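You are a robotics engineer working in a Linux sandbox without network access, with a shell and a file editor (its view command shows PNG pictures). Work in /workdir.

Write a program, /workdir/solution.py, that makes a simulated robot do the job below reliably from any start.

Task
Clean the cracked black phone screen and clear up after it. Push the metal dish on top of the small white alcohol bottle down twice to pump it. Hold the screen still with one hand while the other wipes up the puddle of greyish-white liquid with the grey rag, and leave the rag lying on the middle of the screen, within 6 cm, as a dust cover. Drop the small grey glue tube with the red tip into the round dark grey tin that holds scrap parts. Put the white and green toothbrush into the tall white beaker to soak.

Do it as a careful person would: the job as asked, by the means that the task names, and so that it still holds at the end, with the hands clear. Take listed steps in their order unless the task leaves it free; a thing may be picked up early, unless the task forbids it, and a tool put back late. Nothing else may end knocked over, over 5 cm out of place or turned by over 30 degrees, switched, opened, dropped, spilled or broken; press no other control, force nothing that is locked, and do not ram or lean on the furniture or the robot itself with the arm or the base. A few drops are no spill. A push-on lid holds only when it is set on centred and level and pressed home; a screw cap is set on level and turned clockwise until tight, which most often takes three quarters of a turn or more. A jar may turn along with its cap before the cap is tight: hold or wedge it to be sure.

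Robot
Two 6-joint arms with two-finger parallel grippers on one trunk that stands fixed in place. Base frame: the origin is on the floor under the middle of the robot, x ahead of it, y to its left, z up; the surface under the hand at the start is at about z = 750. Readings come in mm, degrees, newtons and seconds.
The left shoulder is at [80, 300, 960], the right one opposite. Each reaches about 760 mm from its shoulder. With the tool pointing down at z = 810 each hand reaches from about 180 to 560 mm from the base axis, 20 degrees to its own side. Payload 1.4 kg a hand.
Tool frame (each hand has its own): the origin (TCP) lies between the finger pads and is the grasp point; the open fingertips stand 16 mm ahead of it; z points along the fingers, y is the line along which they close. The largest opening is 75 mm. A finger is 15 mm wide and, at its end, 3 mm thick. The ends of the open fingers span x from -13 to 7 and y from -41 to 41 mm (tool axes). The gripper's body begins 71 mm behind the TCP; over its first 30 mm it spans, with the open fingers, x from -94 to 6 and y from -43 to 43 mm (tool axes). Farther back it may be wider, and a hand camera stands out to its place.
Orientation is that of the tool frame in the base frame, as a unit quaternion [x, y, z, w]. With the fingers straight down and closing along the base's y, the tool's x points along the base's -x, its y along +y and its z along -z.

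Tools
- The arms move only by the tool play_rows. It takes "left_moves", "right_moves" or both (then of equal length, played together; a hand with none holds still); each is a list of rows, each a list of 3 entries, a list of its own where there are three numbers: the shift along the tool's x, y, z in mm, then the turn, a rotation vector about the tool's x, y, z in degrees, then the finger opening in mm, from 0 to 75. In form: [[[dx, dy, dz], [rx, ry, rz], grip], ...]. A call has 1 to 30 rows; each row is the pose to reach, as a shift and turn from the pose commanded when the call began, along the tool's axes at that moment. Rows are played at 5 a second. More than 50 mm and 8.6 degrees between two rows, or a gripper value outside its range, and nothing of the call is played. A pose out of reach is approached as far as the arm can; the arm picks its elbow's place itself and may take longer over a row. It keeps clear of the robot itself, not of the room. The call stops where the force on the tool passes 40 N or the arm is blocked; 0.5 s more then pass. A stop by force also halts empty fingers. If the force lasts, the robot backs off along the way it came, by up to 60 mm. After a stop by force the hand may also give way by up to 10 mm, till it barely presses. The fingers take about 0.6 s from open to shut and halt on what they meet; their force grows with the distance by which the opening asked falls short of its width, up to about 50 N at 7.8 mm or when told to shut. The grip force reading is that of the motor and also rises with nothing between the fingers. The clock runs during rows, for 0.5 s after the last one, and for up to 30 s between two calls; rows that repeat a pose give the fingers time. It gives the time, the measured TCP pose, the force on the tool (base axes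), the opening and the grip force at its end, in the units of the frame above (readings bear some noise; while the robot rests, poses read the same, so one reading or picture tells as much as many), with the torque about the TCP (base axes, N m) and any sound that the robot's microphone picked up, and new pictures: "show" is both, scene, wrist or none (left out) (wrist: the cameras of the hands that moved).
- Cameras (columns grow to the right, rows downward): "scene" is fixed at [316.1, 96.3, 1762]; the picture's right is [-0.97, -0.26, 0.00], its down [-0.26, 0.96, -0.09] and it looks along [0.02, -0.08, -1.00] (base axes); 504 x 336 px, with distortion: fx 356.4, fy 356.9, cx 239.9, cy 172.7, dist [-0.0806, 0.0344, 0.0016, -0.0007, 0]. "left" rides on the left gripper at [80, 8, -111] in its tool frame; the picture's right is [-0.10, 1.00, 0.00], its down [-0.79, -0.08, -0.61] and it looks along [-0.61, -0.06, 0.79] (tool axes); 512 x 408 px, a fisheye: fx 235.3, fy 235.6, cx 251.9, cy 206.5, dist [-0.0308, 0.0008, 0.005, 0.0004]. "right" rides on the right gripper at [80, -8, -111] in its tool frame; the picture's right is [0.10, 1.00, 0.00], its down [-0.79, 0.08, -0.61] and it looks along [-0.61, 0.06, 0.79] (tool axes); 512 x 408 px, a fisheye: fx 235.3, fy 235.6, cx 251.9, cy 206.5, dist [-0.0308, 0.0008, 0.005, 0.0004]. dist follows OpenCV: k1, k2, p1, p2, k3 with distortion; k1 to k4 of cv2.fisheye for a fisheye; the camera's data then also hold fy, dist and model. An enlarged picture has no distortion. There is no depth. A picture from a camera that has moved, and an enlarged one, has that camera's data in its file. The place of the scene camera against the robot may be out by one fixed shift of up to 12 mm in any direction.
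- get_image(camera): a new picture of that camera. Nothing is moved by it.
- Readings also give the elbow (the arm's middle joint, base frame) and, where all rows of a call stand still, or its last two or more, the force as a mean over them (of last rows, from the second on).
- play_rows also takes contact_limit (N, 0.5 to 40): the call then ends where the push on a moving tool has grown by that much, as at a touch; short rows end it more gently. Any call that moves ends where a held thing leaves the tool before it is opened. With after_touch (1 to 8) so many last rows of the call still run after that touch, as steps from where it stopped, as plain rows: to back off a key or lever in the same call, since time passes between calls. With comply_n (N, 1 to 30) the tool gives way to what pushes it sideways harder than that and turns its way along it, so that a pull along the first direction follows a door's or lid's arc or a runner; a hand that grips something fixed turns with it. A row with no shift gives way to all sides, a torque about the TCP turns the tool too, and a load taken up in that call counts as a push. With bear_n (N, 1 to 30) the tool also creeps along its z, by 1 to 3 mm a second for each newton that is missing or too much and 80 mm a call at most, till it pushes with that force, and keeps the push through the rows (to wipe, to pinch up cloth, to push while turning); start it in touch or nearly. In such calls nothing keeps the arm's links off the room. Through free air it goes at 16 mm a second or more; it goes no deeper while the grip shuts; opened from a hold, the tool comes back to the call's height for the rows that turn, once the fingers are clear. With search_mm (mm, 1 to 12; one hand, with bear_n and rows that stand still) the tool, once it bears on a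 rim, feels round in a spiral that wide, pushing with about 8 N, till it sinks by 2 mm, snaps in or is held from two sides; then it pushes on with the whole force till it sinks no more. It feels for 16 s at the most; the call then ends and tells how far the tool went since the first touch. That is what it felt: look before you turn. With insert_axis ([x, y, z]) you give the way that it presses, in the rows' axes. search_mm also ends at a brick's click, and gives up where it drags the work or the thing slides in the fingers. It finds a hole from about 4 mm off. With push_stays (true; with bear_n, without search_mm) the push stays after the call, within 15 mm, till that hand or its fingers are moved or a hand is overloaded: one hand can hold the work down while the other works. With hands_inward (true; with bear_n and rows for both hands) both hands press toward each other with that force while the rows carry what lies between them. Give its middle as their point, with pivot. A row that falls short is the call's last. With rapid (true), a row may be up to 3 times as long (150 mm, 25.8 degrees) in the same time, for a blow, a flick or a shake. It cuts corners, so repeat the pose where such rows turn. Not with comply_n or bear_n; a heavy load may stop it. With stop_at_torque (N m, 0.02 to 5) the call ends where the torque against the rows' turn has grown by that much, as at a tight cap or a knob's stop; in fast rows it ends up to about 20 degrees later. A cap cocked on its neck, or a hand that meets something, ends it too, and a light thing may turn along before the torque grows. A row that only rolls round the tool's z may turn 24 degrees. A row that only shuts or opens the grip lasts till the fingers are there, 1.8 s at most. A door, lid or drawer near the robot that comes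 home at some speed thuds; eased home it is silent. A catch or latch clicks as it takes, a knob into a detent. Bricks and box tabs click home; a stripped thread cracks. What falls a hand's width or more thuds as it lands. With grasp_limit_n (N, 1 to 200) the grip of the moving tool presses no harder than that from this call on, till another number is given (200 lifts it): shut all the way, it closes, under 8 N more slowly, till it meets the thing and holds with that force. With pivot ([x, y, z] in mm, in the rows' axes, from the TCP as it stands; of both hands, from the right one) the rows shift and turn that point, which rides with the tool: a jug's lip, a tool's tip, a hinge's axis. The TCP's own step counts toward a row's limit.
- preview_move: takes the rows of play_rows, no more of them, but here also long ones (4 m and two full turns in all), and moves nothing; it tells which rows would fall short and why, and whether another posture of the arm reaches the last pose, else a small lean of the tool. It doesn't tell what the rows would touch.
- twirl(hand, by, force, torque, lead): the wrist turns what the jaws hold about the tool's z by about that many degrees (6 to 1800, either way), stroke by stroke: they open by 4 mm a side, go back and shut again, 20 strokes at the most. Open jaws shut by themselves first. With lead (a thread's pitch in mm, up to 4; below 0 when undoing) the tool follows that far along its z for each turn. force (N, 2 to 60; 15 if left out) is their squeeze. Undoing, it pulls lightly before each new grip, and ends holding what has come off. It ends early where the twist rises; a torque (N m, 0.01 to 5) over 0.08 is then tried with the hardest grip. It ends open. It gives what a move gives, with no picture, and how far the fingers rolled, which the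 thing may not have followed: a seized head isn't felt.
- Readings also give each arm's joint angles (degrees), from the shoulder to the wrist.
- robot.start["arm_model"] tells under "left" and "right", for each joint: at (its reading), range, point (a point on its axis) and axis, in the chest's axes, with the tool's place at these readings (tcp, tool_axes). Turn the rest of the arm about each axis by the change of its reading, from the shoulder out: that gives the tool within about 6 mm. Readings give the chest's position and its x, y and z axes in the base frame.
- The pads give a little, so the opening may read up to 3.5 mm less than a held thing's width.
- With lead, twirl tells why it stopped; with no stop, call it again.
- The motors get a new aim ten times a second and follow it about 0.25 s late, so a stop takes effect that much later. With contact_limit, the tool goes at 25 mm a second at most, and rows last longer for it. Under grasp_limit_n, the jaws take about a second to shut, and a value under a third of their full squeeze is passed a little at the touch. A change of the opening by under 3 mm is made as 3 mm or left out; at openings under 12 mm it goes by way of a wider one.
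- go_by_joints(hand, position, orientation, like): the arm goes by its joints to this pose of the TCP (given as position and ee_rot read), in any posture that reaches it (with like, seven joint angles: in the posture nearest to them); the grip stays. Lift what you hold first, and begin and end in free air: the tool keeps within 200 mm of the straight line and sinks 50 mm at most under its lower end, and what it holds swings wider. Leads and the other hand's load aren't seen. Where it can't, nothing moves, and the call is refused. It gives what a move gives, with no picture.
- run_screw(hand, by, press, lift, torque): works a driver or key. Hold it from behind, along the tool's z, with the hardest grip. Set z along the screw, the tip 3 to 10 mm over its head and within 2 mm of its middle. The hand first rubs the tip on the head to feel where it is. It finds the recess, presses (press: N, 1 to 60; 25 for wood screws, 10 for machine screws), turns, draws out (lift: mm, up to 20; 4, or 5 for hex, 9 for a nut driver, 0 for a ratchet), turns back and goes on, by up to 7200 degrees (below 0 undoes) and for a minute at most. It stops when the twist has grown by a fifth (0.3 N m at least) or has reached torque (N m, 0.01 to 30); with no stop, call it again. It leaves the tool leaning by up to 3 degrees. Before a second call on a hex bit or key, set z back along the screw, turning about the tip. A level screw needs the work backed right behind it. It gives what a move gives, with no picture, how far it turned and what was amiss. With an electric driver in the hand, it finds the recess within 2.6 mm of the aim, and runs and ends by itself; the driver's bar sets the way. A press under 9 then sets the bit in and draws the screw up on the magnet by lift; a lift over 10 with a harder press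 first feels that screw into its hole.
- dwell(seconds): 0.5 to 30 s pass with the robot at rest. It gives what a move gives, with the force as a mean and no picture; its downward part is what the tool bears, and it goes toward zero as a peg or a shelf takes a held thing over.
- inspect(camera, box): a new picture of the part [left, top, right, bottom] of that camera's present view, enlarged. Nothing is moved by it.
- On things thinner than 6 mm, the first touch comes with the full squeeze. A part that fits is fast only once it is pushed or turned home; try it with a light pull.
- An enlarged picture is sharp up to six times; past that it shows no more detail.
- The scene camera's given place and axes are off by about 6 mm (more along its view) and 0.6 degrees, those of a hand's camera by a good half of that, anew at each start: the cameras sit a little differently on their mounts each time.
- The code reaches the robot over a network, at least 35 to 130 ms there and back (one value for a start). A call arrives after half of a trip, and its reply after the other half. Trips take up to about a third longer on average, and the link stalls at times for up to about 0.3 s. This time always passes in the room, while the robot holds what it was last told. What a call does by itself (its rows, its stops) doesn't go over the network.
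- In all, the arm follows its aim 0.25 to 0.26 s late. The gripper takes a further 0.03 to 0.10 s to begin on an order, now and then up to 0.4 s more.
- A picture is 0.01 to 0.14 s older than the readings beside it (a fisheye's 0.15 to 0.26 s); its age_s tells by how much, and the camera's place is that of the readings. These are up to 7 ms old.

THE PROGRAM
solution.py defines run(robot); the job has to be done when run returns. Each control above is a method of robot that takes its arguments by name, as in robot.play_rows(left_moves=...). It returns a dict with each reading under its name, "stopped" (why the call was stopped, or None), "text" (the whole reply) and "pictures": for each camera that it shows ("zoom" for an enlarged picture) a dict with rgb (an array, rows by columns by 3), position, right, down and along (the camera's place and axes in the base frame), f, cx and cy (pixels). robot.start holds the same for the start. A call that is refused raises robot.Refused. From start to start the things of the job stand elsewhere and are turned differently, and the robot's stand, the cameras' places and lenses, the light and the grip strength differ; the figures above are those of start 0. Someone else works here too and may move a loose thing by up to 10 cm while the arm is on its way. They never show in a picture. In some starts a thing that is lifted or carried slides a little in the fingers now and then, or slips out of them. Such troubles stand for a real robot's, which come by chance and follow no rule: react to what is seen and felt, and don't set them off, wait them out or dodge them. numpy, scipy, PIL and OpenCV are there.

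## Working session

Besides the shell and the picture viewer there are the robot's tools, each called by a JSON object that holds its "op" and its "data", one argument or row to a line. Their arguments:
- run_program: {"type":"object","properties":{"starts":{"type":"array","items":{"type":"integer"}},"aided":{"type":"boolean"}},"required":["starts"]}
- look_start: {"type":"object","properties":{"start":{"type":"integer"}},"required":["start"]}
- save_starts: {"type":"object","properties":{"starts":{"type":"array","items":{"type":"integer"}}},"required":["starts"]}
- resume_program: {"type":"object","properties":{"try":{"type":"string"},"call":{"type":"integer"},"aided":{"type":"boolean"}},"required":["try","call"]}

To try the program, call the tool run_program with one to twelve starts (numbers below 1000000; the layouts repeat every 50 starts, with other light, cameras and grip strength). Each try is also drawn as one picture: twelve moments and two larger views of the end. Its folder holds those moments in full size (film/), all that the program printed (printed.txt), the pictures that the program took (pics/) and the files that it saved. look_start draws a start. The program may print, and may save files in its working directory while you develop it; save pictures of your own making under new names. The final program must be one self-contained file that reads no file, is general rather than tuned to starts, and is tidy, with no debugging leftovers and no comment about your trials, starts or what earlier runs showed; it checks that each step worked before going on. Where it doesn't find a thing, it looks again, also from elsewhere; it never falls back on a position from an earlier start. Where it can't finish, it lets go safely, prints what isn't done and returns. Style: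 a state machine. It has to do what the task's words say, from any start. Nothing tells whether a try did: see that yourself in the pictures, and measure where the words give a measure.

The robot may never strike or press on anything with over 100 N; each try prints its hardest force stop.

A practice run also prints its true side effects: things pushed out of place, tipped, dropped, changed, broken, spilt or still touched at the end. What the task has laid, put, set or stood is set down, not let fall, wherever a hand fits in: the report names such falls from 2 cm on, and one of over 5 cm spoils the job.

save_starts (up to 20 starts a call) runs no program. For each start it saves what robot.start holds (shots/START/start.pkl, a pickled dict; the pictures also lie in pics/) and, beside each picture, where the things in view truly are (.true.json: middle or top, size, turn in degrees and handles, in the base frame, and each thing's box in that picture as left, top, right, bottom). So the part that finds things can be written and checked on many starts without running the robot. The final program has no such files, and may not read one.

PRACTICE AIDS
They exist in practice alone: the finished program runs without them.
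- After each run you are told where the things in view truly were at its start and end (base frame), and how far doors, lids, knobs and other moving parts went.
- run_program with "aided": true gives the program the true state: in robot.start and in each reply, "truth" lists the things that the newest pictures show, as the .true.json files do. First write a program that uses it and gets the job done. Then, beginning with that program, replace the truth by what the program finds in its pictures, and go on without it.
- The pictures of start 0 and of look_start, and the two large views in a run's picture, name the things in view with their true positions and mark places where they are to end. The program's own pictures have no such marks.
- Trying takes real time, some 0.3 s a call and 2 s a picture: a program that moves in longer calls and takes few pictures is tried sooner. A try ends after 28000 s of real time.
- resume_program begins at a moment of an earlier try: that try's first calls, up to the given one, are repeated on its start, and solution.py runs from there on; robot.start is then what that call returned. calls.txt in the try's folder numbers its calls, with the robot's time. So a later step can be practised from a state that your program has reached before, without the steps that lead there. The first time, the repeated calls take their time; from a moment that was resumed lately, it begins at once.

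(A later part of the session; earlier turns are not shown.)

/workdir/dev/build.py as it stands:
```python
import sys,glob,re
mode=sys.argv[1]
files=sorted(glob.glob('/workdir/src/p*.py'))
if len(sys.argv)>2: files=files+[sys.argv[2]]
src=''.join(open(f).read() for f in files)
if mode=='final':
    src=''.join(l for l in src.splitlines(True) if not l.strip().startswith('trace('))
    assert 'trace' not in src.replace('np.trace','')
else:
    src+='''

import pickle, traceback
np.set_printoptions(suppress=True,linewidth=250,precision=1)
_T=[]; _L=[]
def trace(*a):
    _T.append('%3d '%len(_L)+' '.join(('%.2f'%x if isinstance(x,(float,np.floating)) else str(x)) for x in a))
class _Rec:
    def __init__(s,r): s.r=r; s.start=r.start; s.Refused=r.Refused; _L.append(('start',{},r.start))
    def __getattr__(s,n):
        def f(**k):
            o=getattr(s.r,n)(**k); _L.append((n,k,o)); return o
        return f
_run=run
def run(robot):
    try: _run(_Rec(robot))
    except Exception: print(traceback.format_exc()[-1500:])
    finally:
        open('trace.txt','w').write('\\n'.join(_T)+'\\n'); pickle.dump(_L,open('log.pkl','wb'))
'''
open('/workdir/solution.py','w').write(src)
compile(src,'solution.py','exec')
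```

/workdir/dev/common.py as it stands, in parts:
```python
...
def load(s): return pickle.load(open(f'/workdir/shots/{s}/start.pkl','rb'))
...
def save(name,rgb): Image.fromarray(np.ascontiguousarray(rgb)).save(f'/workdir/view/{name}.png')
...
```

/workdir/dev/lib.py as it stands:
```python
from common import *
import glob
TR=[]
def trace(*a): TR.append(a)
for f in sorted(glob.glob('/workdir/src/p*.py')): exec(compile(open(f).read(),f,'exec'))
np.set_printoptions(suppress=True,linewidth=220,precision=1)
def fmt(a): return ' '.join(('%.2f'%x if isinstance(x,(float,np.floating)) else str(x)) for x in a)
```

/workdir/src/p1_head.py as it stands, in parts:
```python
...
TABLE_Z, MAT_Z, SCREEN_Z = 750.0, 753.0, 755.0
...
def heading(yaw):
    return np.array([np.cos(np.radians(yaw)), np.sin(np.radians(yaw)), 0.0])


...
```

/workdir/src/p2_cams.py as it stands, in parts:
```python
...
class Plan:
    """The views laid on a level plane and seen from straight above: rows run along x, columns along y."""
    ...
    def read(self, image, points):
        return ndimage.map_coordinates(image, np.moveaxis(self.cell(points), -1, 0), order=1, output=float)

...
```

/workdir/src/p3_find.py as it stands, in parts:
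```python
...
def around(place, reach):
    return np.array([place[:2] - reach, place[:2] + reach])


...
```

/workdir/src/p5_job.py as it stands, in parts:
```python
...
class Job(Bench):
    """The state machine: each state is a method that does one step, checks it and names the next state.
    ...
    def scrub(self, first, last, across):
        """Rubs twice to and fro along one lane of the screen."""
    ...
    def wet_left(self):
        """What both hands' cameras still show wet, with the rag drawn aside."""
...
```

```bash
cd /workdir; cat src/p5_job.py; cat dev/exp_wipe.py; cat dev/maps.py
```

```text
# --------------------------------------------------------------------------------------- the bench

class Bench:
    """What is known of the bench, and the ways to look at it and to move over it."""

    SHAPES = {"beaker": (BEAKER_RADIUS + 1, BEAKER_TOP), "dish": (BOTTLE_RADIUS, DISH_TOP),
              "tin": (TIN_RADIUS + 1, TABLE_Z + TIN_HEIGHT), "rag": (36, MAT_Z + 32)}

    def __init__(self, robot):
        self.link = Link(robot)
        self.left, self.right = Arm(self.link, "left"), Arm(self.link, "right")
        self.things, self.charts, self.camera_lift = {}, None, 0.0
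        self.puddle = np.zeros((0, 2))  # in the screen's frame
        self.aimed, self.shunned = None, []  # the pose last closed in on, and those at which a hand was hindered

    # -- seeing

    def scene_view(self, picture):
        view = View(picture)
        view.position[2] += self.camera_lift
        return view

    def clear_views(self):
        """With the hands out of its way, the scene camera's picture and enlarged ones that cover the work area."""
        for arm in (self.left, self.right):
            self.park(arm)
        whole = self.scene_view(self.link.call("get_image", camera="scene")["pictures"]["scene"])
        size = np.array(whole.rgb.shape[1::-1])
        tile = np.round(size / 3)
        pixels = whole.project(box_points(np.arange(*WORK_AREA[:, 0], 15), np.arange(*WORK_AREA[:, 1], 15), [TABLE_Z]))
        low, high = np.maximum(pixels.min(0) - 4, 0), np.minimum(pixels.max(0) + 4, size)
        counts = np.maximum(np.ceil((high - low - 8) / (tile - 8)), 1).astype(int)
        views = [whole]
        for corner in itertools.product(*map(np.linspace, low, high - tile, counts)):
            corner = np.clip(np.round(corner), 0, size - tile)
            if np.all((pixels > corner + 6) & (pixels < corner + tile - 6), 1).sum() > 12:
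                box = [int(value) for value in (*corner, *(corner + tile))]
                views.append(self.scene_view(self.link.call("inspect", camera="scene", box=box)["pictures"]["zoom"]))
        return views

    def outline(self, name):
        """Corners of a convex body round a tall thing."""
        radius, top = self.SHAPES[name]
        return np.concatenate([circle(at_height(self.things[name].place, z), radius + 2) for z in (TABLE_Z, top)])

    def spot(self, name, views, area):
        """Looks for a thing in these views, leaving out what may pass for it, and notes where it is."""
        lookalikes = {"rag": ("beaker", "dish"), "tin": ("beaker",), "dish": ("beaker",)}.get(name, ())
        hidden = [self.outline(other) for other in lookalikes if other in self.things]
        found = self.spot_rag(views, area, hidden) if name == "rag" else FINDERS[name](views, area, hidden)
        trace("spot", name, found)
        if found:
            self.things[name] = found
        return found

    def spot_rag(self, views, area, hidden):
        """The puddle looks much like the rag, so it counts only if the rag lay on it or shows nowhere else."""
        if not len(self.puddle):
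            return find_rag(views, area, hidden)
        puddle = np.array([self.things["screen"].point(*place) for place in self.puddle])
        on_it = area is BENCH or "rag" in self.things and apart(puddle, self.things["rag"].place).min() < 10
        return find_rag(views, area, hidden + [puddle]) or (find_rag(views, area, hidden) if on_it else None)

    def sight(self, name, views):
        """Looks for a thing where it was, and then farther round."""
        place = self.things[name].place
        return (self.spot(name, views, around(place, SIZES[name] + 25))
                or self.spot(name, views, around(place, SIZES[name] + 125)))

    def search(self, name):
        """Looks for a thing all over the bench: with the scene camera, then with the hands' cameras."""
        views = self.clear_views()
        if name != "beaker":
            self.spot("beaker", views, BENCH)
        if self.spot(name, views, BENCH):
            return True
        for arm in (self.left, self.right):
            for x, y, tilt in ((400, 230, 10), (400, 60, 10), (560, 130, 45)):
                self.travel(arm, np.array([x, y * arm.side, 950.0]), attitude(arm.bearing([x, y * arm.side, 0]), tilt))
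                if self.spot(name, [arm.look(self.charts)], BENCH):
                    self.things[name].sure = False
                    return True
            self.park(arm)
        return False

    def locate(self, name, anew=False):
        if (anew or name not in self.things) and not self.search(name):
            raise Trouble(f"the {name} is nowhere to be seen")
        return self.things[name]

    def make_charts(self):
        """Finds the things with the scene camera, whose height the screen's known length corrects."""
        first, views = self.link.robot.start, self.clear_views()
        if self.spot("screen", views, BENCH):
            height = views[0].position[2] - SCREEN_Z
            lift = height / screen_scale(views, self.things["screen"]) - height
            self.camera_lift += lift
            for view in views:
                view.position[2] += lift
        for name in FINDERS:
            if self.spot(name, views, BENCH) and name == "screen":
                self.puddle = wet_spots([views], self.things["screen"])
        tall = [self.outline(name) for name in self.SHAPES if name in self.things]
        self.charts = [Chart(views, 2.5, 8, 7, tall), Chart(views, 1.25, 10, 13, tall)]
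        now, self.link.readings = self.link.readings, first
        for arm in (self.left, self.right):
            arm.learn(self.charts, arm.view(first["pictures"][arm.name]))
        self.link.readings = now

    # -- moving

    def obstacles(self, but=None):
        return [(self.things[name].place, *shape) for name, shape in self.SHAPES.items()
                if name in self.things and name != but]

    def raised(self, arm, position, axes, level):
        """A pose within reach at that level, as nearly over this one as can be."""
        bearing = arm.bearing(position)
        for back, tilt in sorted(itertools.product(range(0, 130, 20), (0, 12, 24, 36)), key=sum):
            pose = at_height(position - back * heading(bearing), level), turn(-tilt * heading(bearing + 90)) @ axes
            if arm.reaches(*pose):
                return pose
        return position, axes

    def travel(self, arm, position, axes):
        """Goes to a pose by a way that is high enough for the hand and its load to clear what stands on the bench."""
        points, routes = np.r_[hand_points(max(arm.opening(), arm.grip)), arm.load], []
        start, goal = arm.pose(), (position, axes)
        for level in min(start[0][2], position[2]) + np.arange(0, 260, 25):
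            ends = [self.raised(arm, *end, level) if level > end[0][2] + 5 else end for end in (start, goal)]
            way = [arm.pose(joints) for joints in arm.path(*ends[1], 45, arm.solve(*ends[0]))]
            swept = np.concatenate([place + points @ facing.T for place, facing in ends + way])
            routes.append((min(clearance(swept, self.obstacles()), swept[:, 2].min() - MAT_Z - 10), ends))
            if routes[-1][0] > 25:
                break
        gap, ends = max(routes, key=lambda route: route[0])
        trace("travel", arm.name, position, "levels", len(routes), "gap", gap)
        if gap < 10:
            raise Trouble(f"the {arm.name} hand has no clear way")
        for stop in [end for end in ends if end is not start and end is not goal] + [goal]:
            arm.move(*stop)

    def park(self, arm):
        place = np.array([300.0, 325.0 * arm.side, 1080.0])
        if np.linalg.norm(arm.pose()[0] - place) > 30:
            self.travel(arm, place, attitude(0, 35))

    def best(self, arm, thing, options, lift):
        """Of (merit, reach) pairs, the best reach that the arm can take up, also from that much higher, or None.

        A nearly straight elbow counts against a reach, because the arm settles badly there; so does being
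        like one that was hindered before."""
        chosen, highest = None, -np.inf
        for merit, reach in sorted(options, key=lambda option: -option[0]):
            if merit < highest:
                break
            position, axes = reach.pose(thing)
            if arm.reaches(position, axes) and arm.reaches(*reach.pose(thing, lift)):
                merit -= 0.6 * max(56 - arm.aim(position, axes)[2], 0)
                merit -= 15 * sum(apart(position, place) < 30 and np.linalg.norm(turn_of(axes @ facing.T)) < 12
                                  for place, facing in self.shunned)
                if merit > highest:
                    chosen, highest = reach, merit
        trace("best", highest, chosen and (chosen.offset, chosen.opening, arm.aim(*chosen.pose(thing))))
        return chosen

    def close_in(self, arm, name, plan, high, low, beside=None):
        """Brings the hand low over a thing, finding it anew on the way down; gives the reach that plan chose.

        If the thing, or the one beside it, has been moved, the way is planned again."""
        names, missed = [name] + [beside] * (beside in self.things), 0
        for _ in range(5):
            planned = {each: self.locate(each) for each in names}
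            reach = plan(planned[name])
            if reach is None:
                raise Trouble(f"the {arm.name} hand has no room at the {name}")
            self.aimed = reach.pose(planned[name])
            arm.grip = arm.grip if len(arm.load) else reach.opening
            self.travel(arm, *reach.pose(planned[name], high))
            for lift in (high, low):
                if lift == low:
                    arm.move(*reach.pose(self.things[name], low), stride=20)
                view = arm.look(self.charts)
                seen = [self.sight(each, [view]) for each in names][0]
                if not all(self.things[each].stays(planned[each], reach.aligned) for each in names):
                    break
                if not seen and not planned[name].sure:
                    raise Trouble(f"the {name} does not show from close by")
                if not seen and missed < 1 + (lift == high):
                    missed += 1
                    self.locate(name, anew=lift == high)
                    break
            else:
                return reach
        raise Trouble(f"the {arm.name} hand could not close in on the {name}")

    def put_back(self, arm):
        position, axes, opening = arm.taken_at
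        self.travel(arm, position + 45 * UP, axes)
        with suppress(Trouble):
            arm.move(position + 2 * UP, axes, stride=10)
        arm.release(opening)
        arm.rise(45)

    # -- planning

    def plan_pump(self, arm, dish):
        """The dish lies far out behind the beaker: the hand comes in on a slant, with its flat side down, and
        presses a little off the middle if that gives it more room."""
        bearing, rolls, options = arm.bearing(dish.place), (-120, -110, -100, -90, -75, 75, 90, 105), []
        for swing, tilt, roll, aside in itertools.product(range(-35, 26, 5), range(25, 76, 5), rolls, (0, 8)):
            axes = attitude(bearing + swing * arm.side, tilt, 0, roll * arm.side)
            reach = Reach(aside * heading(bearing + 120 * arm.side), DISH_TOP - DISH_STROKE, axes)
            gap = clearance(reach.points(dish), self.obstacles("dish"))
            if gap > 5:
                awkward = 0.2 * tilt + 0.1 * abs(swing) + 0.05 * abs(abs(roll) - 90) + 0.4 * aside
                options.append((min(gap, 22) - awkward, reach))
        return self.best(arm, dish, options, 75)

    def plan_hold(self, screen):
        """Shut fingers on the screen's left end, with the hand leaning away from the one that wipes."""
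        options = [(-abs(tilt) - abs(spin), Reach(64 * heading(0), SCREEN_Z, attitude(spin - 90, tilt, -28), 0, True))
                   for tilt in (0, 10, 20, 30) for spin in (0, -15, 15)]
        return self.best(self.left, screen, options, 70)

    def plan_rag(self, rag):
        """The fingers close across the folded rag's shorter side."""
        options = []
        for spin, tilt in itertools.product(range(0, 360, 15), (0, 15)):
            reach = Reach(0 * UP, MAT_Z + 8, attitude(rag.yaw + spin, tilt), 62)
            gap = clearance(reach.points(rag), self.obstacles("rag"))
            if gap > 5:
                options.append((10 * np.cos(np.radians(2 * spin)) + 5 * heading(rag.yaw + spin)[0] - tilt, reach))
        return self.best(self.right, rag, options, 75)

    def plan_tube(self, tube):
        """Right beside the tin the fingers open less or lean, and their slanting backs may graze it.

        At the bench's edge the hand leans so that the outer finger closes above that edge."""
        options, at_edge = [], tube.place[0] < self.charts[1].front() + 30
        grips = itertools.product((-24, -19, -14, -8, -2), (0, 180), (-10, 0, 10, 20, 30), (30, 22, 15), (-10, 0, 10))
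        for along, flip, tilt, opening, lean in grips:
            reach = pinch(along, TABLE_Z, flip, tilt, opening, lean)
            gap = clearance(reach.points(tube), self.obstacles())
            if gap > -6:
                wanted = np.clip(-16 * at_edge * heading(tube.yaw + flip + 90)[0], -10, 10)
                awkward = 0.15 * abs(tilt) + 0.03 * (along + 8) ** 2 + 0.04 * (30 - opening) ** 2
                options.append((min(gap, 14) + min(gap, 2) - awkward - 0.55 * abs(lean - wanted), reach))
        return self.best(self.left, tube, options, 75)

    def plan_tin(self, tin):
        """The held tube lies level in the middle of the tin, just over the parts in it."""
        arm, options = self.left, []
        for spin in range(0, 360, 15):
            axes = turn(spin * UP) @ arm.taken_at[1]
            middle = axes @ (arm.load.mean(0) - FINGER_TIP * UP)
            reach = Reach(-0.75 * middle, TABLE_Z + 21 - middle[2], axes, 18)
            gap = clearance(reach.points(tin), self.obstacles("tin"))
            if gap > 5:
                facing = -axes[:, 0] @ heading(arm.bearing(tin.place))
                options.append((min(gap, 25) + 5 * facing, reach))
        return self.best(arm, tin, options, 80)

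    def brush_reaches(self, brush, room, head_first):
        """Reaches for the brush with their merits. Only with its head toward the hand's camera, and the fingers
        slanting toward that head, can the wrist stand it on its head in the beaker."""
        if head_first:
            reaches = [(-0.3 * abs(along + 34) - 0.5 * abs(tilt + 20), pinch(along, MAT_Z + 1, 180, tilt, 36))
                       for along in (-40, -34, -28) for tilt in (-20, -12)]
        else:
            grips = itertools.product((-52, -20, -12, -6, 0, 26, 52), (0, 180), (0, 12, 24, 36), (-14, 0, 14))
            reaches = [(-0.008 * (along + 12) ** 2 - 0.005 * tilt ** 2 - abs(lean),
                        pinch(along, MAT_Z + 2.5, flip, tilt, 32, lean)) for along, flip, tilt, lean in grips]
< truncated lines 274-306 >
...n")

    def plan_soak(self, beaker):
        """The held brush stands steeply on its head in the beaker, leaning away from the hand."""
        arm, options = self.right, []
        tail, head = arm.load[:4].mean(0), arm.load[4:].mean(0)
        wall = beaker.place, BEAKER_RADIUS - 1, BEAKER_TOP
        for swing, tilt in itertools.product(range(-30, 31, 10), range(40, 76, 4)):
            axes = attitude(arm.bearing(beaker.place) + swing, tilt)
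            steepness = np.degrees(np.arcsin((axes @ (tail - head))[2] / (2 * BRUSH_HALF)))
            tips = axes @ (FINGER_TIP * UP - head)
            reach = Reach(0.6 * tips, BEAKER_FLOOR + 3 + tips[2], axes, 32)
            gap = clearance(reach.points(beaker), self.obstacles("beaker"), [wall])
            if gap > 3:
                options.append((min(gap, 16) - 0.6 * abs(steepness - 78) - 0.1 * abs(swing), reach))
        return self.best(arm, beaker, options, 135)


# ----------------------------------------------------------------------------------------- the job

class Job(Bench):
    """The state machine: each state is a method that does one step, checks it and names the next state.

    The job falls into parts, listed by their first states. After trouble the hands are freed and the part
    begins again."""

    TRIES = 4
    PARTS = {"survey": "look over the bench", "pump": "pump the alcohol bottle twice",
             "take_rag": "wipe the screen and leave the rag on its middle",
             "take_tube": "drop the glue tube into the tin", "take_brush": "put the toothbrush into the beaker",
             "review": "clear the hands and check the bench"}

    def __init__(self, robot):
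        super().__init__(robot)
        self.part, self.trouble, self.tries = None, None, Counter()
        self.done, self.undone = set(), {}
        self.strokes, self.wiping_rounds, self.wiped = 0, 0, False
        self.room, self.brush_reach, self.brush_turns = None, None, 0

    def work(self):
        state = "choose"
        while state != "end":
            trace("STATE", state)
            try:
                state = getattr(self, state)()
            except Exception as trouble:
                trace("TROUBLE", trouble if isinstance(trouble, Trouble) else traceback.format_exc())
                state, self.trouble = "recover", trouble
        for part, reason in self.undone.items():
            print(f"Not done: {self.PARTS[part]} ({reason}).")
        if not self.undone:
            print("The job is done.")

    def choose(self):
        """Begins the first part that is neither done nor given up."""
        for part in self.PARTS:
            if part not in self.done and part not in self.undone:
                if self.tries[part] < self.TRIES and "survey" not in self.undone:
                    self.part = part
                    self.tries[part] += 1
                    return part
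                self.undone[part] = self.trouble
        return "end"

    def tick_off(self):
        self.done.add(self.part)
        return "choose"

    def recover(self):
        for arm, step in itertools.product((self.right, self.left), (self.let_go, self.park)):
            with suppress(Exception):
                step(arm)
        lost = {"pump": "dish", "take_rag": "rag", "take_tube": "tube", "take_brush": "brush"}.get(self.part)
        self.things.pop(lost, None)
        if isinstance(self.trouble, Hindered) and self.aimed:
            self.shunned.append(self.aimed)
        return "choose"

    def let_go(self, arm):
        """Lifts a hand off the work and sets down what it still holds."""
        if arm.opening() < 1.5:
            arm.load = NOTHING
        if arm.tips()[2] < BEAKER_TOP + 30:
            with suppress(Trouble):
                arm.rise(45)
        if len(arm.load):
            self.put_back(arm)

    def survey(self):
        self.make_charts()
        self.locate("beaker")
        return "tick_off"

    # -- the pump

    def pump(self):
        arm = self.left if self.plan_pump(self.left, self.locate("dish")) else self.right
        reach = self.close_in(arm, "dish", partial(self.plan_pump, arm), 75, 44, beside="beaker")
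        dish = self.things["dish"]
        while self.strokes < 2:
            arm.move(*reach.pose(dish, DISH_STROKE + 8), stride=12)
            arm.play(arm.path(*reach.pose(dish), 5), push=-6 * UP)
            depth = DISH_TOP - arm.tips()[2]
            if depth < DISH_STROKE + 1:
                with suppress(Trouble):  # a stop here only tells that the dish is home
                    arm.play(arm.path(*reach.pose(dish), 5), push=-7.5 * UP)
                depth = max(depth, DISH_TOP - arm.tips()[2])
            trace("depth", depth, apart(arm.tips(), dish.place))
            if not 2 < depth < DISH_STROKE + 13 or apart(arm.tips(), dish.place) > DISH_RADIUS:
                raise Trouble("the fingers did not press the dish home")
            self.strokes += 1
            arm.rise(45)
        return "tick_off"

    # -- the screen

    def take_rag(self):
        arm = self.right
        self.locate("screen")
        reach = self.close_in(arm, "rag", self.plan_rag, 75, 38)
        arm.move(*reach.pose(self.things.pop("rag")), stride=10, within=4)
        position, axes = arm.pose()
        arm.grasp(position + box_points([-32, 32], [-22, 22], [-8, 24]) @ axes.T, 200, 30)
        self.travel(arm, *self.over_screen(-125, 0, 60))
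        return "hold_screen"

    def hold_screen(self):
        arm = self.left
        reach = self.close_in(arm, "screen", self.plan_hold, 70, 25)
        screen = self.things["screen"]
        arm.move(*reach.pose(screen, 5), stride=8)
        arm.play(arm.path(*reach.pose(screen), 2), push=-8 * UP)
        arm.look(self.charts)
        self.check_hold()
        self.travel(self.right, *self.over_screen(-110, 0, 60))
        return "lay_rag" if self.wiped else "wipe"

    def check_hold(self):
        tips = self.left.tips()
        on_it = np.all(np.abs(self.things["screen"].local(tips)) < SCREEN_HALF - 4) and abs(tips[2] - SCREEN_Z) < 7
        if not on_it or self.left.read("wrist_force")[2] < 3:
            raise Trouble("the left hand does not hold the screen down")

    def over_screen(self, along, across, height):
        """The wiping hand's pose with its fingertips over a place on the screen, leaning away from the other hand."""
        reach = Reach(np.array([along, across, 0]), SCREEN_Z + height, attitude(-90, 0, 12), 0, True)
        return reach.pose(self.things["screen"])

    def scrub(self, first, last, across):
        """Rubs twice to and fro along one lane of the screen."""
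        arm = self.right
        self.check_hold()
        arm.move(*self.over_screen(first, across, 28))
        arm.move(*self.over_screen(first, across, 8), stride=10)
        arm.bear(2, [arm.joints()] * 4)
        height = arm.tips()[2] - SCREEN_Z
        shares = (1 - np.cos(np.pi * np.arange(1, 29) / 7)) / 2
        arm.bear(2, [arm.aim(*self.over_screen(first + (last - first) * share, across, height)) for share in shares])
        arm.rise(32)
        arm.check_load()

    def wet_left(self):
        """What both hands' cameras still show wet, with the rag drawn aside."""
        self.right.move(*self.over_screen(-110, 0, 60))
        views = [arm.look(self.charts) for arm in (self.left, self.right)]
        self.right.hide_in(views[0])
        self.left.hide_in(views[1])
        wet = wet_spots([[view] for view in views], self.things["screen"])
        return wet[wet[:, 0] < 35]

    def wipe(self):
        """Scrubs in lanes wherever liquid shows, round after round till none is left.

        The rag is set down at the wetter end, since it trails in a stroke and pushes the last drops ahead of it."""
        wet = self.puddle if len(self.puddle) else np.array([[-50.0, -30.0], [5.0, 30.0]])
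        low, high = np.percentile(wet, [1, 99], axis=0)
        ends = np.clip(low[0] - 8, -66, -25), np.clip(high[0] + 10, -20, 22)
        near, far = np.clip([low[1], high[1]], -23, 23)
        for across in np.linspace(near, far, int((far - near) / 17) + 2):
            self.scrub(*(ends if np.median(wet[:, 0]) < -10 else ends[::-1]), across)
        self.puddle = self.wet_left()
        trace("wet left", len(self.puddle))
        self.wiping_rounds += 1
        if len(self.puddle) >= 8:
            if self.wiping_rounds < self.TRIES:
                return "wipe"
            self.undone[self.part] = "some liquid still shows on the screen"
        self.wiped, self.puddle = True, self.puddle[:0]
        return "lay_rag"

    def lay_rag(self):
        arm = self.right
        arm.move(*self.over_screen(2, 0, 35))
        arm.move(*self.over_screen(2, 0, 7), stride=10)
        arm.release(45)
        arm.rise(70)
        view = arm.look(self.charts)
        self.park(arm)
        self.left.rise(55)
        if not self.rag_on_screen([view]) and not self.rag_on_screen(self.clear_views()):
            raise Trouble("the rag does not lie on the middle of the screen")
        return "tick_off"

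    def rag_on_screen(self, views):
        middle = self.things["screen"].place
        rag = self.spot("rag", views, around(middle, 110))
        return rag is not None and apart(rag.place, middle) < 42

    # -- the tube

    def take_tube(self):
        arm = self.left
        self.locate("tin")
        if self.tries[self.part] > 1 and self.tube_in_tin(self.clear_views()):
            return "tick_off"
        reach = self.close_in(arm, "tube", self.plan_tube, 75, 30, beside="tin")
        tube = self.things["tube"]
        arm.move(*reach.pose(tube, 12), stride=10, within=2.5)
        arm.move(*reach.pose(tube, -2), stride=6)
        arm.grasp(tube.corners(28, 4, [TABLE_Z, TABLE_Z + 7.5]), 15, 7.5)
        return "drop_tube"

    def drop_tube(self):
        arm = self.left
        reach = self.close_in(arm, "tin", self.plan_tin, 75, 32)
        tin = self.things["tin"]
        arm.move(*reach.pose(tin, 24), stride=10, within=3)
        arm.move(*reach.pose(tin), stride=8)
        arm.check_load()
        arm.release(reach.opening)
        arm.rise(75)
        if not self.tube_in_tin([arm.look(self.charts)]) and not self.tube_in_tin(self.clear_views()):
            raise Trouble("the tube does not show in the tin")
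        return "tick_off"

    def tube_in_tin(self, views):
        tin = self.sight("tin", views) or self.things["tin"]
        return colour_within(views, tin, TIN_RADIUS, "red") > 8

    # -- the brush

    def take_brush(self):
        views = self.clear_views()
        if self.brush_in_beaker(views):
            return "tick_off"
        self.spot("brush", views, BENCH)
        self.room = Room(views, self.locate("brush"), self.things.get("screen"))
        self.brush_turns = 0
        return "grip_brush"

    def grip_brush(self):
        arm = self.right
        self.brush_reach = reach = self.close_in(arm, "brush", partial(self.plan_brush, room=self.room), 75, 30)
        brush = self.things["brush"]
        arm.move(*reach.pose(brush, 16), stride=10, within=2)
        arm.move(*reach.pose(brush), stride=6)
        arm.grasp(brush.corners(BRUSH_HALF, 8, [MAT_Z + 1, MAT_Z + 13]), 30, 19)
        head_first = min(reach.axes[0, 0], reach.axes[0, 2]) > 0.1
        return "soak_brush" if head_first else "turn_brush"

    def turn_brush(self):
        """Lays the brush down again so that it can be taken head first."""
        arm, reach = self.right, self.brush_reach
        self.brush_turns += 1
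        if self.brush_turns > 2:
            raise Trouble("the brush cannot be taken head first")
        laid = self.plan_turn(self.things["brush"], reach, self.room)
        self.travel(arm, *reach.pose(laid, 45))
        arm.look(self.charts)
        arm.move(*reach.pose(laid, 15), stride=10, within=3)
        arm.move(*reach.pose(laid), stride=6)
        arm.check_load()
        arm.release(reach.opening)
        arm.rise(45)
        self.things["brush"] = laid
        return "grip_brush"

    def soak_brush(self):
        arm = self.right
        reach = self.close_in(arm, "beaker", self.plan_soak, 135, 125)
        beaker = self.things["beaker"]
        arm.move(*reach.pose(beaker, 60), stride=12, within=6)
        arm.move(*reach.pose(beaker, 15), stride=10)
        arm.move(*reach.pose(beaker), stride=6)
        arm.check_load()
        arm.release(reach.opening)
        position, axes = arm.pose()
        arm.move(position - 30 * axes[:, 2] + 30 * UP, stride=12)
        if not self.brush_in_beaker(self.clear_views()):
            raise Trouble("the brush does not show in the beaker")
        return "tick_off"

    def brush_in_beaker(self, views):
        beaker = self.sight("beaker", views) or self.things["beaker"]
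        return colour_within(views, beaker, BEAKER_RADIUS, "green") > 40

    # -- the end

    def review(self):
        """With the hands clear, looks whether all that was done still holds; what does not is done again."""
        views = self.clear_views()
        results = {"take_rag": self.rag_on_screen, "take_tube": self.tube_in_tin, "take_brush": self.brush_in_beaker}
        spoilt = {part for part in self.done & set(results)
                  if not results[part](views) and self.spot(part.removeprefix("take_"), views, BENCH)}
        if spoilt:
            self.done -= spoilt
            raise Trouble("a thing has not stayed where it was put")
        return "tick_off"


def run(robot):
    Job(robot).work()

Job.PARTS = {k: v for k, v in Job.PARTS.items() if k in ("survey", "take_rag")}
_ws=wet_spots; _MAPS=[]
def wet_spots(looks,s):
    a,b=np.meshgrid(np.arange(84,-84,-0.7),np.arange(-41,41,0.7))
    P=s.place+a[...,None]*heading(s.yaw)+b[...,None]*heading(s.yaw+90)
    pl=Plan(looks[-1],around(s.place,100),SCREEN_Z,0.5)
    _MAPS.append(pl.read(pl.colours.light,P)); np.save('maps.npy',np.array(_MAPS))
    return _ws(looks,s)
_w=Job.wipe
def _wipe(self):
    r=_w(self)
    if r=='lay_rag':
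        for lanes in ((27,13),(-2,-20),(30,20)):
            for across in lanes: self.scrub(-62,16,across)
            self.wet_left()
    return r
Job.wipe=_wipe
from lib import *
import sys
rows=[]; a,b=np.meshgrid(np.arange(84,-84,-0.7),np.arange(-41,41,0.7)); inside=(abs(a)<75)&(abs(b)<32); n=0
for d in sorted(glob.glob('/workdir/runs/'+sys.argv[1])):
    M=np.load(d+'/maps.npy'); pud=opened((M[0]>0.4)&inside,5); full=np.median(M[0][pud]); out=[]; n=max(n,len(M)); r=[]
    for L in M:
        zone=inside&(a<20)&(a>-64); base=np.median(M[0][inside&~pud]) if L is M[0] else np.percentile(L[zone],35); ex=np.clip(L-base-0.035,0,None)*zone
        out.append('%.1f%%'%(100*ex.sum()/((full-base)*pud.sum())))
        im=np.repeat(np.uint8(np.clip(L/0.4,0,1)*255)[...,None],3,2); cv2.putText(im,d.split('start')[-1],(12,26),0,.5,(255,255,0),1); r.append(im)
    rows.append(r); print(d[-7:],out)
save('g1',grid([i for r in rows for i in r+[r[0]*0]*(n-len(r))],n))
```

View /workdir/view/g1.png

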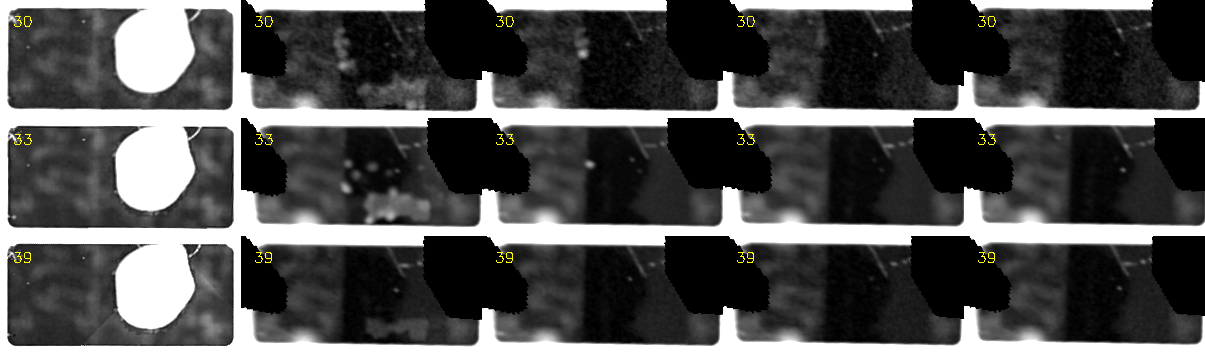

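```bash
cd /workdir; ls; ls runs | tail -15; ls runs/026_*33*; ls runs/026_*33*/pics | head -80; cat start0/pics/000_scene.true.json 2>/dev/null | head -80; ls shots | head
```

```text
dev
final_v1.py
pics
runs
shots
solution.py
src
src_011
start0
view
024_start26
024_start5
025_start30
025_start31
025_start32
025_start33
025_start34
025_start35
025_start36
025_start37
025_start38
025_start39
026_start30
026_start33
026_start39
calls.txt
film
film.png
log.pkl
maps.npy
pics
printed.txt
solution.py
trace.txt
000_left.json
000_left.png
000_right.json
000_right.png
000_scene.json
000_scene.png
004_scene.json
004_scene.png
005_zoom.json
005_zoom.png
006_zoom.json
006_zoom.png
007_zoom.json
007_zoom.png
008_zoom.json
008_zoom.png
011_right.json
011_right.png
013_right.json
013_right.png
022_left.json
022_left.png
024_left.json
024_left.png
028_left.json
028_left.png
059_left.json
059_left.png
060_right.json
060_right.png
076_left.json
076_left.png
077_right.json
077_right.png
092_left.json
092_left.png
093_right.json
093_right.png
108_left.json
108_left.png
109_right.json
109_right.png
115_right.json
115_right.png
0
1
10
11
12
13
14
15
16
17
```

```bash
cd /workdir; cat runs/026_*33*/calls.txt | cut -c1-200 | tail -120
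```

```text
1 3.4 s play_rows
2 6.6 s play_rows
3 6.7 s get_image
4 6.7 s inspect
5 6.8 s inspect
6 6.8 s inspect
7 6.9 s inspect
8 16.7 s play_rows
9 16.8 s get_image
10 18.8 s play_rows
11 18.9 s get_image
12 21.8 s play_rows
13 24.3 s play_rows
14 26.5 s play_rows
15 28.5 s play_rows
16 34.1 s play_rows
17 34.1 s get_image
18 37.1 s play_rows
19 37.2 s get_image
20 39.8 s play_rows
21 41.5 s play_rows
22 41.6 s get_image
23 43.3 s play_rows
24 45.1 s play_rows
25 46.8 s play_rows
26 48.2 s play_rows
27 54.5 s play_rows
28 56.1 s play_rows
29 57.5 s play_rows
30 59.2 s play_rows
31 60.6 s play_rows
32 66.8 s play_rows
33 68.4 s play_rows
34 69.6 s play_rows
35 71.1 s play_rows
36 72.5 s play_rows
37 78.7 s play_rows
38 80.3 s play_rows
39 81.5 s play_rows
40 83.3 s play_rows
41 84.7 s play_rows
42 90.9 s play_rows
43 92.5 s play_rows
44 94.5 s play_rows
45 94.5 s get_image
46 94.8 s get_image
47 97.4 s play_rows
48 99.2 s play_rows
49 100.5 s play_rows
50 106.7 s play_rows
51 108.3 s play_rows
52 109.5 s play_rows
53 111.2 s play_rows
54 112.6 s play_rows
55 118.8 s play_rows
56 120.4 s play_rows
57 122.3 s play_rows
58 122.4 s get_image
59 122.7 s get_image
60 125.1 s play_rows
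61 126.8 s play_rows
62 128.2 s play_rows
63 134.4 s play_rows
64 136.0 s play_rows
65 137.2 s play_rows
66 138.9 s play_rows
67 140.3 s play_rows
68 146.5 s play_rows
69 148.2 s play_rows
70 150.0 s play_rows
71 150.0 s get_image
72 150.3 s get_image
73 152.8 s play_rows
74 154.6 s play_rows
75 155.9 s play_rows
76 162.2 s play_rows
77 163.7 s play_rows
78 164.9 s play_rows
79 166.7 s play_rows
80 168.0 s play_rows
81 174.2 s play_rows
82 175.8 s play_rows
83 177.8 s play_rows
84 177.8 s get_image
85 178.2 s get_image
86 181.5 s play_rows
87 183.4 s play_rows
88 185.0 s play_rows
89 187.2 s play_rows
90 187.2 s get_image
91 192.8 s play_rows
92 194.2 s play_rows
93 196.1 s play_rows
```

```bash
cd /workdir; python3 - <<'E'
from PIL import Image
import numpy as np
d='runs/026_start33/pics/'
ims=[np.array(Image.open(d+n).convert('RGB')) for n in ('024_left.png','028_left.png','059_left.png','060_right.png','108_left.png','109_right.png')]
ims=[np.uint8(255*(i/255.)**0.6) for i in ims]
g=np.concatenate([np.concatenate(ims[:3],1),np.concatenate(ims[3:],1)],0)
Image.fromarray(g).save('view/g2.png')
E
ls shots/0 shots/0/pics; python3 -c "
import json,glob
f=glob.glob('/workdir/shots/0/**/*scene*.true.json',recursive=True)[0]
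for t in (lambda j: j if isinstance(j,list) else j.get('things',j))(json.load(open(f))): print(t)
" | cut -c1-260
```

```text
shots/0:
pics
start.pkl

shots/0/pics:
000_left.json
000_left.png
000_left.true.json
000_right.json
000_right.png
000_right.true.json
000_scene.json
000_scene.png
000_scene.true.json
{'name': 'alcohol dish', 'centre': [675.0, 25.0, 843.0], 'moves': 'slides', 'axis': [0.0, 0.0, -1.0], 'now': -0.0, 'shut_open': [0.0, 7.0], 'box': [101, 130, 119, 149]}
{'name': 'grey cleaning rag', 'centre': [333.0, -199.0, 767.0], 'corners': [[360.0, -212.0, 774.0], [356.0, -174.0, 775.0], [302.0, -185.0, 762.0], [310.0, -222.0, 768.0]], 'top_z': 782.0, 'own_corners': [[302.0, -185.0, 762.0], [317.0, -173.0, 756.0], [308.0,
{'name': 'cracked phone screen', 'centre': [347.0, -87.0, 754.0], 'size': [160.0, 74.0, 2.0], 'yaw': -93.0, 'tilt': 0, 'foot_top_z': [753.0, 755.0], 'box': [223, 107, 264, 167]}
{'name': 'small glue tube', 'centre': [355.0, 108.0, 754.0], 'size': [56.0, 8.0, 7.0], 'yaw': -4.0, 'tilt': 0, 'foot_top_z': [750.0, 757.0], 'box': [213, 198, 233, 207]}
{'name': 'scrap tin', 'centre': [400.0, 185.0, 768.0], 'size': [80.0, 78.0, 35.0], 'yaw': -90.0, 'tilt': 0, 'foot_top_z': [750.0, 785.0], 'box': [184, 211, 213, 241]}
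{'name': 'cleaning brush', 'centre': [458.0, -224.0, 761.0], 'size': [135.0, 20.0, 18.0], 'yaw': 45.0, 'tilt': 3, 'foot_top_z': [748.0, 773.0], 'box': [197, 68, 240, 94]}
{'name': 'waste water beaker', 'centre': [565.0, 20.0, 811.0], 'size': [96.0, 94.0, 110.0], 'yaw': -90.0, 'tilt': 0, 'foot_top_z': [756.0, 866.0], 'box': [130, 128, 174, 167]}
{'name': 'cross precision screwdriver', 'centre': [437.0, -290.0, 759.0], 'size': [118.0, 13.0, 12.0], 'yaw': 26.0, 'tilt': 0, 'foot_top_z': [753.0, 765.0], 'box': [211, 56, 252, 65]}
{'name': 'tweezer leaf', 'centre': [389.0, -279.0, 757.0], 'moves': 'turns', 'axis': [0.74, -0.67, 0.0], 'pivot': [420.0, -246.0, 755.0], 'now': -0.0, 'shut_open': [0.0, 3.0], 'box': [231, 56, 265, 80]}
{'name': 'flux syringe', 'centre': [430.0, -317.0, 759.0], 'size': [117.0, 13.0, 13.0], 'yaw': 26.0, 'tilt': 0, 'foot_top_z': [753.0, 766.0], 'box': [216, 47, 256, 57]}
{'name': 'black tweezers', 'centre': [387.0, -282.0, 754.0], 'size': [122.0, 11.0, 2.0], 'yaw': -132.0, 'tilt': 0, 'foot_top_z': [753.0, 755.0]}
{'name': 'flux brush', 'centre': [452.0, -294.0, 756.0], 'size': [146.0, 8.0, 7.0], 'yaw': 26.0, 'tilt': 0, 'foot_top_z': [753.0, 760.0], 'box': [201, 53, 251, 63]}
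{'name': 'steel probe', 'centre': [448.0, -274.0, 755.0], 'size': [105.0, 4.0, 4.0], 'yaw': 18.0, 'tilt': 0, 'foot_top_z': [752.0, 757.0], 'box': [208, 64, 244, 67]}
{'name': 'nylon pry stick', 'centre': [452.0, -260.0, 754.0], 'size': [85.0, 9.0, 3.0], 'yaw': 26.0, 'tilt': 0, 'foot_top_z': [753.0, 756.0], 'box': [209, 66, 238, 74]}
{'name': 'dead camera module', 'centre': [400.0, 202.0, 757.0], 'size': [14.0, 12.0, 7.0], 'yaw': -90.0, 'tilt': 0, 'foot_top_z': [754.0, 761.0], 'box': [196, 228, 201, 234]}
{'name': 'dead camera module', 'centre': [408.0, 185.0, 757.0], 'size': [14.0, 12.0, 7.0], 'yaw': -70.0, 'tilt': 0, 'foot_top_z': [754.0, 761.0], 'box': [195, 222, 199, 227]}
```

View /workdir/view/g2.png

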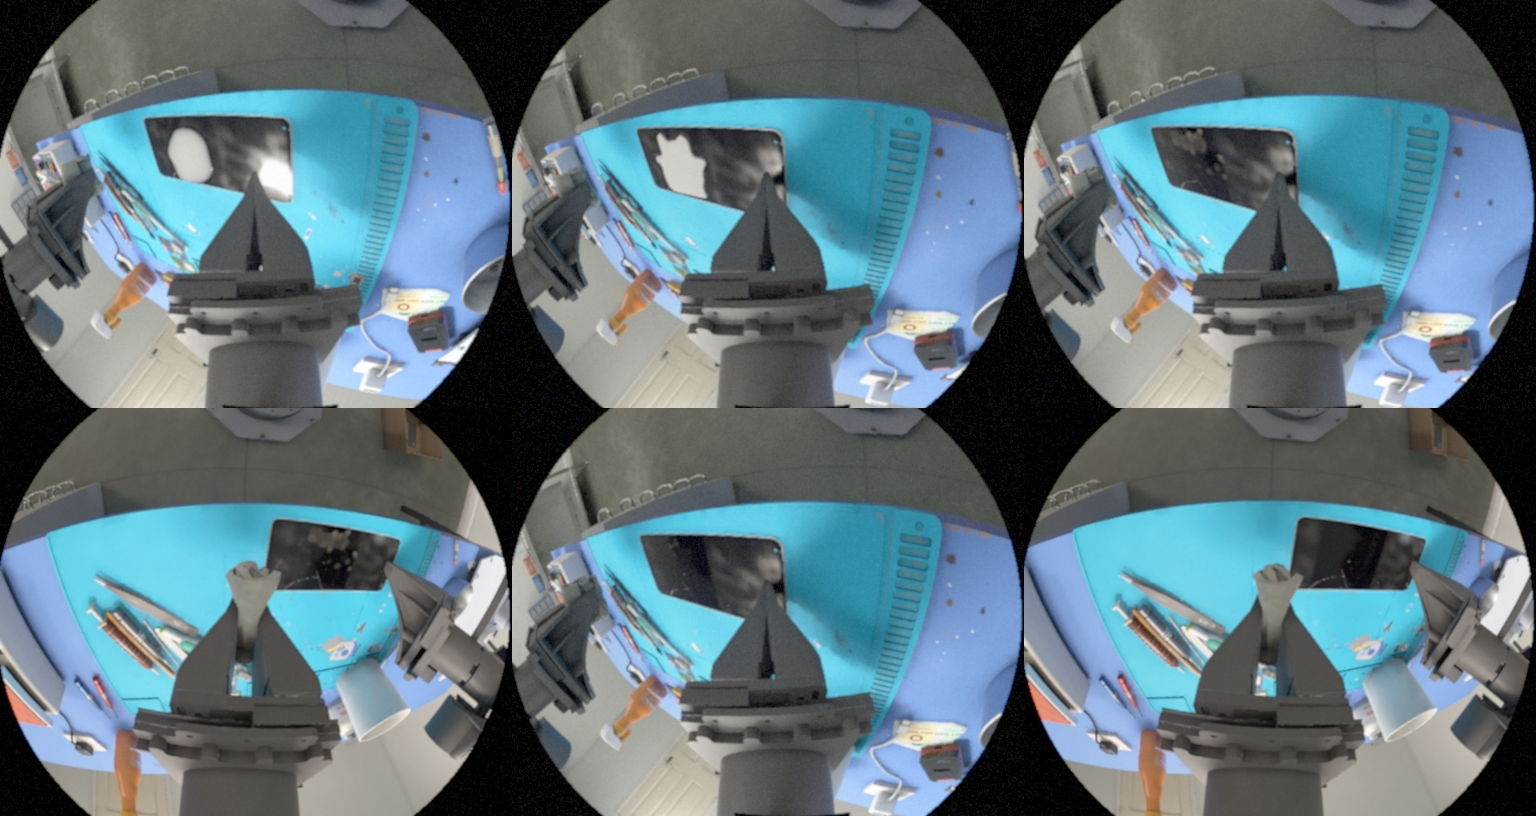

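```bash
cd /workdir/dev; cat > exp_wipe2.py <<'E'
Job.PARTS = {k: v for k, v in Job.PARTS.items() if k in ("survey", "take_rag")}
_ws=wet_spots; _MAPS=[]
def wet_spots(looks,s):
    a,b=np.meshgrid(np.arange(84,-84,-0.7),np.arange(-41,41,0.7))
    P=s.place+a[...,None]*heading(s.yaw)+b[...,None]*heading(s.yaw+90)
    pl=Plan(looks[-1],around(s.place,100),SCREEN_Z,0.5)
    _MAPS.append(pl.read(pl.colours.light,P)); np.save('maps.npy',np.array(_MAPS))
    return _ws(looks,s)
_w=Job.wipe
def _wipe(self):
    r=_w(self)
    if r=='lay_rag':
        for lanes in ((26,10),(-6,-22)):
            for across in lanes: self.scrub(-72,36,across)
            self.wet_left()
    return r
Job.wipe=_wipe
E
python3 build.py dev exp_wipe2.py
```

```text
(no output)
```

{"op": "run_program", "data": {
  "starts": [33]
}}

```text
start 33: the program ran to its end; ended at 171 s after 82 calls; force stops 0; side effects: none; picture: runs/027_start33/film.png
truly, at the start (base frame, mm): alcohol dish middle [725.0, 25.0, 843.0], slid to -0.0 (shut 0.0, open 7.0); grey cleaning rag middle [383.0, -199.0, 767.0], its own corners [[352.0, -185.0, 762.0], [367.0, -173.0, 756.0], [358.0, -184.0, 756.0], [360.0, -199.0, 755.0]], 30% lying open; cracked phone screen middle [397.0, -87.0, 754.0], turned -93.0 degrees; small glue tube middle [368.0, 140.0, 754.0], turned -147.0 degrees; scrap tin middle [450.0, 185.0, 768.0], turned -90.0 degrees; cleaning brush middle [508.0, -224.0, 761.0], turned 45.0 degrees; waste water beaker middle [615.0, 20.0, 811.0], turned -90.0 degrees; tweezer leaf middle [439.0, -279.0, 757.0], turned to -0.0 degrees (shut 0.0, open 3.0); black tweezers middle [437.0, -282.0, 754.0], turned -132.0 degrees; cross precision screwdriver middle [487.0,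 -290.0, 759.0], turned 26.0 degrees; flux syringe middle [480.0, -317.0, 759.0], turned 26.0 degrees; flux brush middle [502.0, -294.0, 756.0], turned 26.0 degrees; steel probe middle [498.0, -274.0, 755.0], turned 18.0 degrees; dead camera module middle [450.0, 202.0, 757.0], turned -90.0 degrees; nylon pry stick middle [502.0, -260.0, 754.0], turned 26.0 degrees; dead camera module middle [458.0, 185.0, 757.0], turned -70.0 degrees
truly, at the end (base frame, mm): alcohol dish middle [725.0, 25.0, 843.0], slid to -0.0 (shut 0.0, open 7.0); grey cleaning rag middle [398.0, -86.0, 772.0], its own corners [[367.0, -74.0, 775.0], [385.0, -64.0, 760.0], [374.0, -68.0, 757.0], [375.0, -83.0, 758.0]], 27% lying open; cracked phone screen middle [399.0, -89.0, 754.0], turned -93.0 degrees; small glue tube middle [368.0, 140.0, 754.0], turned -147.0 degrees; scrap tin middle [450.0, 185.0, 768.0], turned -90.0 degrees; cleaning brush middle [508.0, -224.0, 761.0], turned 45.0 degrees; waste water beaker middle [615.0, 20.0, 811.0], turned -90.0 degrees; label scrap middle [468.0, 4.0, 753.0], turned -90.0 degrees; side key middle [499.0, -23.0, 754.0], turned -90.0 degrees; speaker mesh strip middle [503.0, -18.0, 753.0], turned -90.0 degrees; polyimide tape scrap middle [522.0, -27.0, 753.0], turned -90.0 degrees; connector bracket middle [515.0, 36.0, 753.0], turned -90.0 degrees; sensor flex board middle [515.0, 56.0, 755.0], turned -90.0 degrees; steel opening pick middle [524.0, -61.0, 753.0], turned -90.0 degrees; polyimide tape strip middle [532.0, -54.0, 754.0], turned -90.0 degrees; plastic opening pick middle [542.0, -29.0, 753.0], turned -30.0 degrees
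truly, parts that move: alcohol dish slides from 0 (shut) to 7 (open) mm: -0 at the start, -0 to -0 on the way, -0 at the end; tweezer leaf turns from 0 (shut) to 3 (open) degrees: -0 at the start, -0 to -0 on the way, -0 at the end; heat switch turns from -9 (shut) to 9 (open) degrees: -9 at the start, -9 to -9 on the way, -9 at the end; vacuum switch turns from -9 (shut) to 9 (open) degrees: -9 at the start, -9 to -9 on the way, -9 at the end; microscope head slides from 0 (shut) to 30 (open) mm: 30 at the start, 30 to 30 on the way, 30 at the end; focus knob turns from 0 (shut) to 270 (open) degrees: 269.8 at the start, 269.8 to 269.8 on the way, 269.8 at the end
The job is done.
```

```bash
cd /workdir/dev; python3 maps.py '027_*'; python3 -c "
from PIL import Image
i=Image.open('/workdir/view/g1.png'); i.resize((i.width*3//2,i.height*3//2),Image.LANCZOS).save('/workdir/view/g1.png')"
```

```text
start33 ['90.3%', '4.5%', '1.6%', '1.6%']
```

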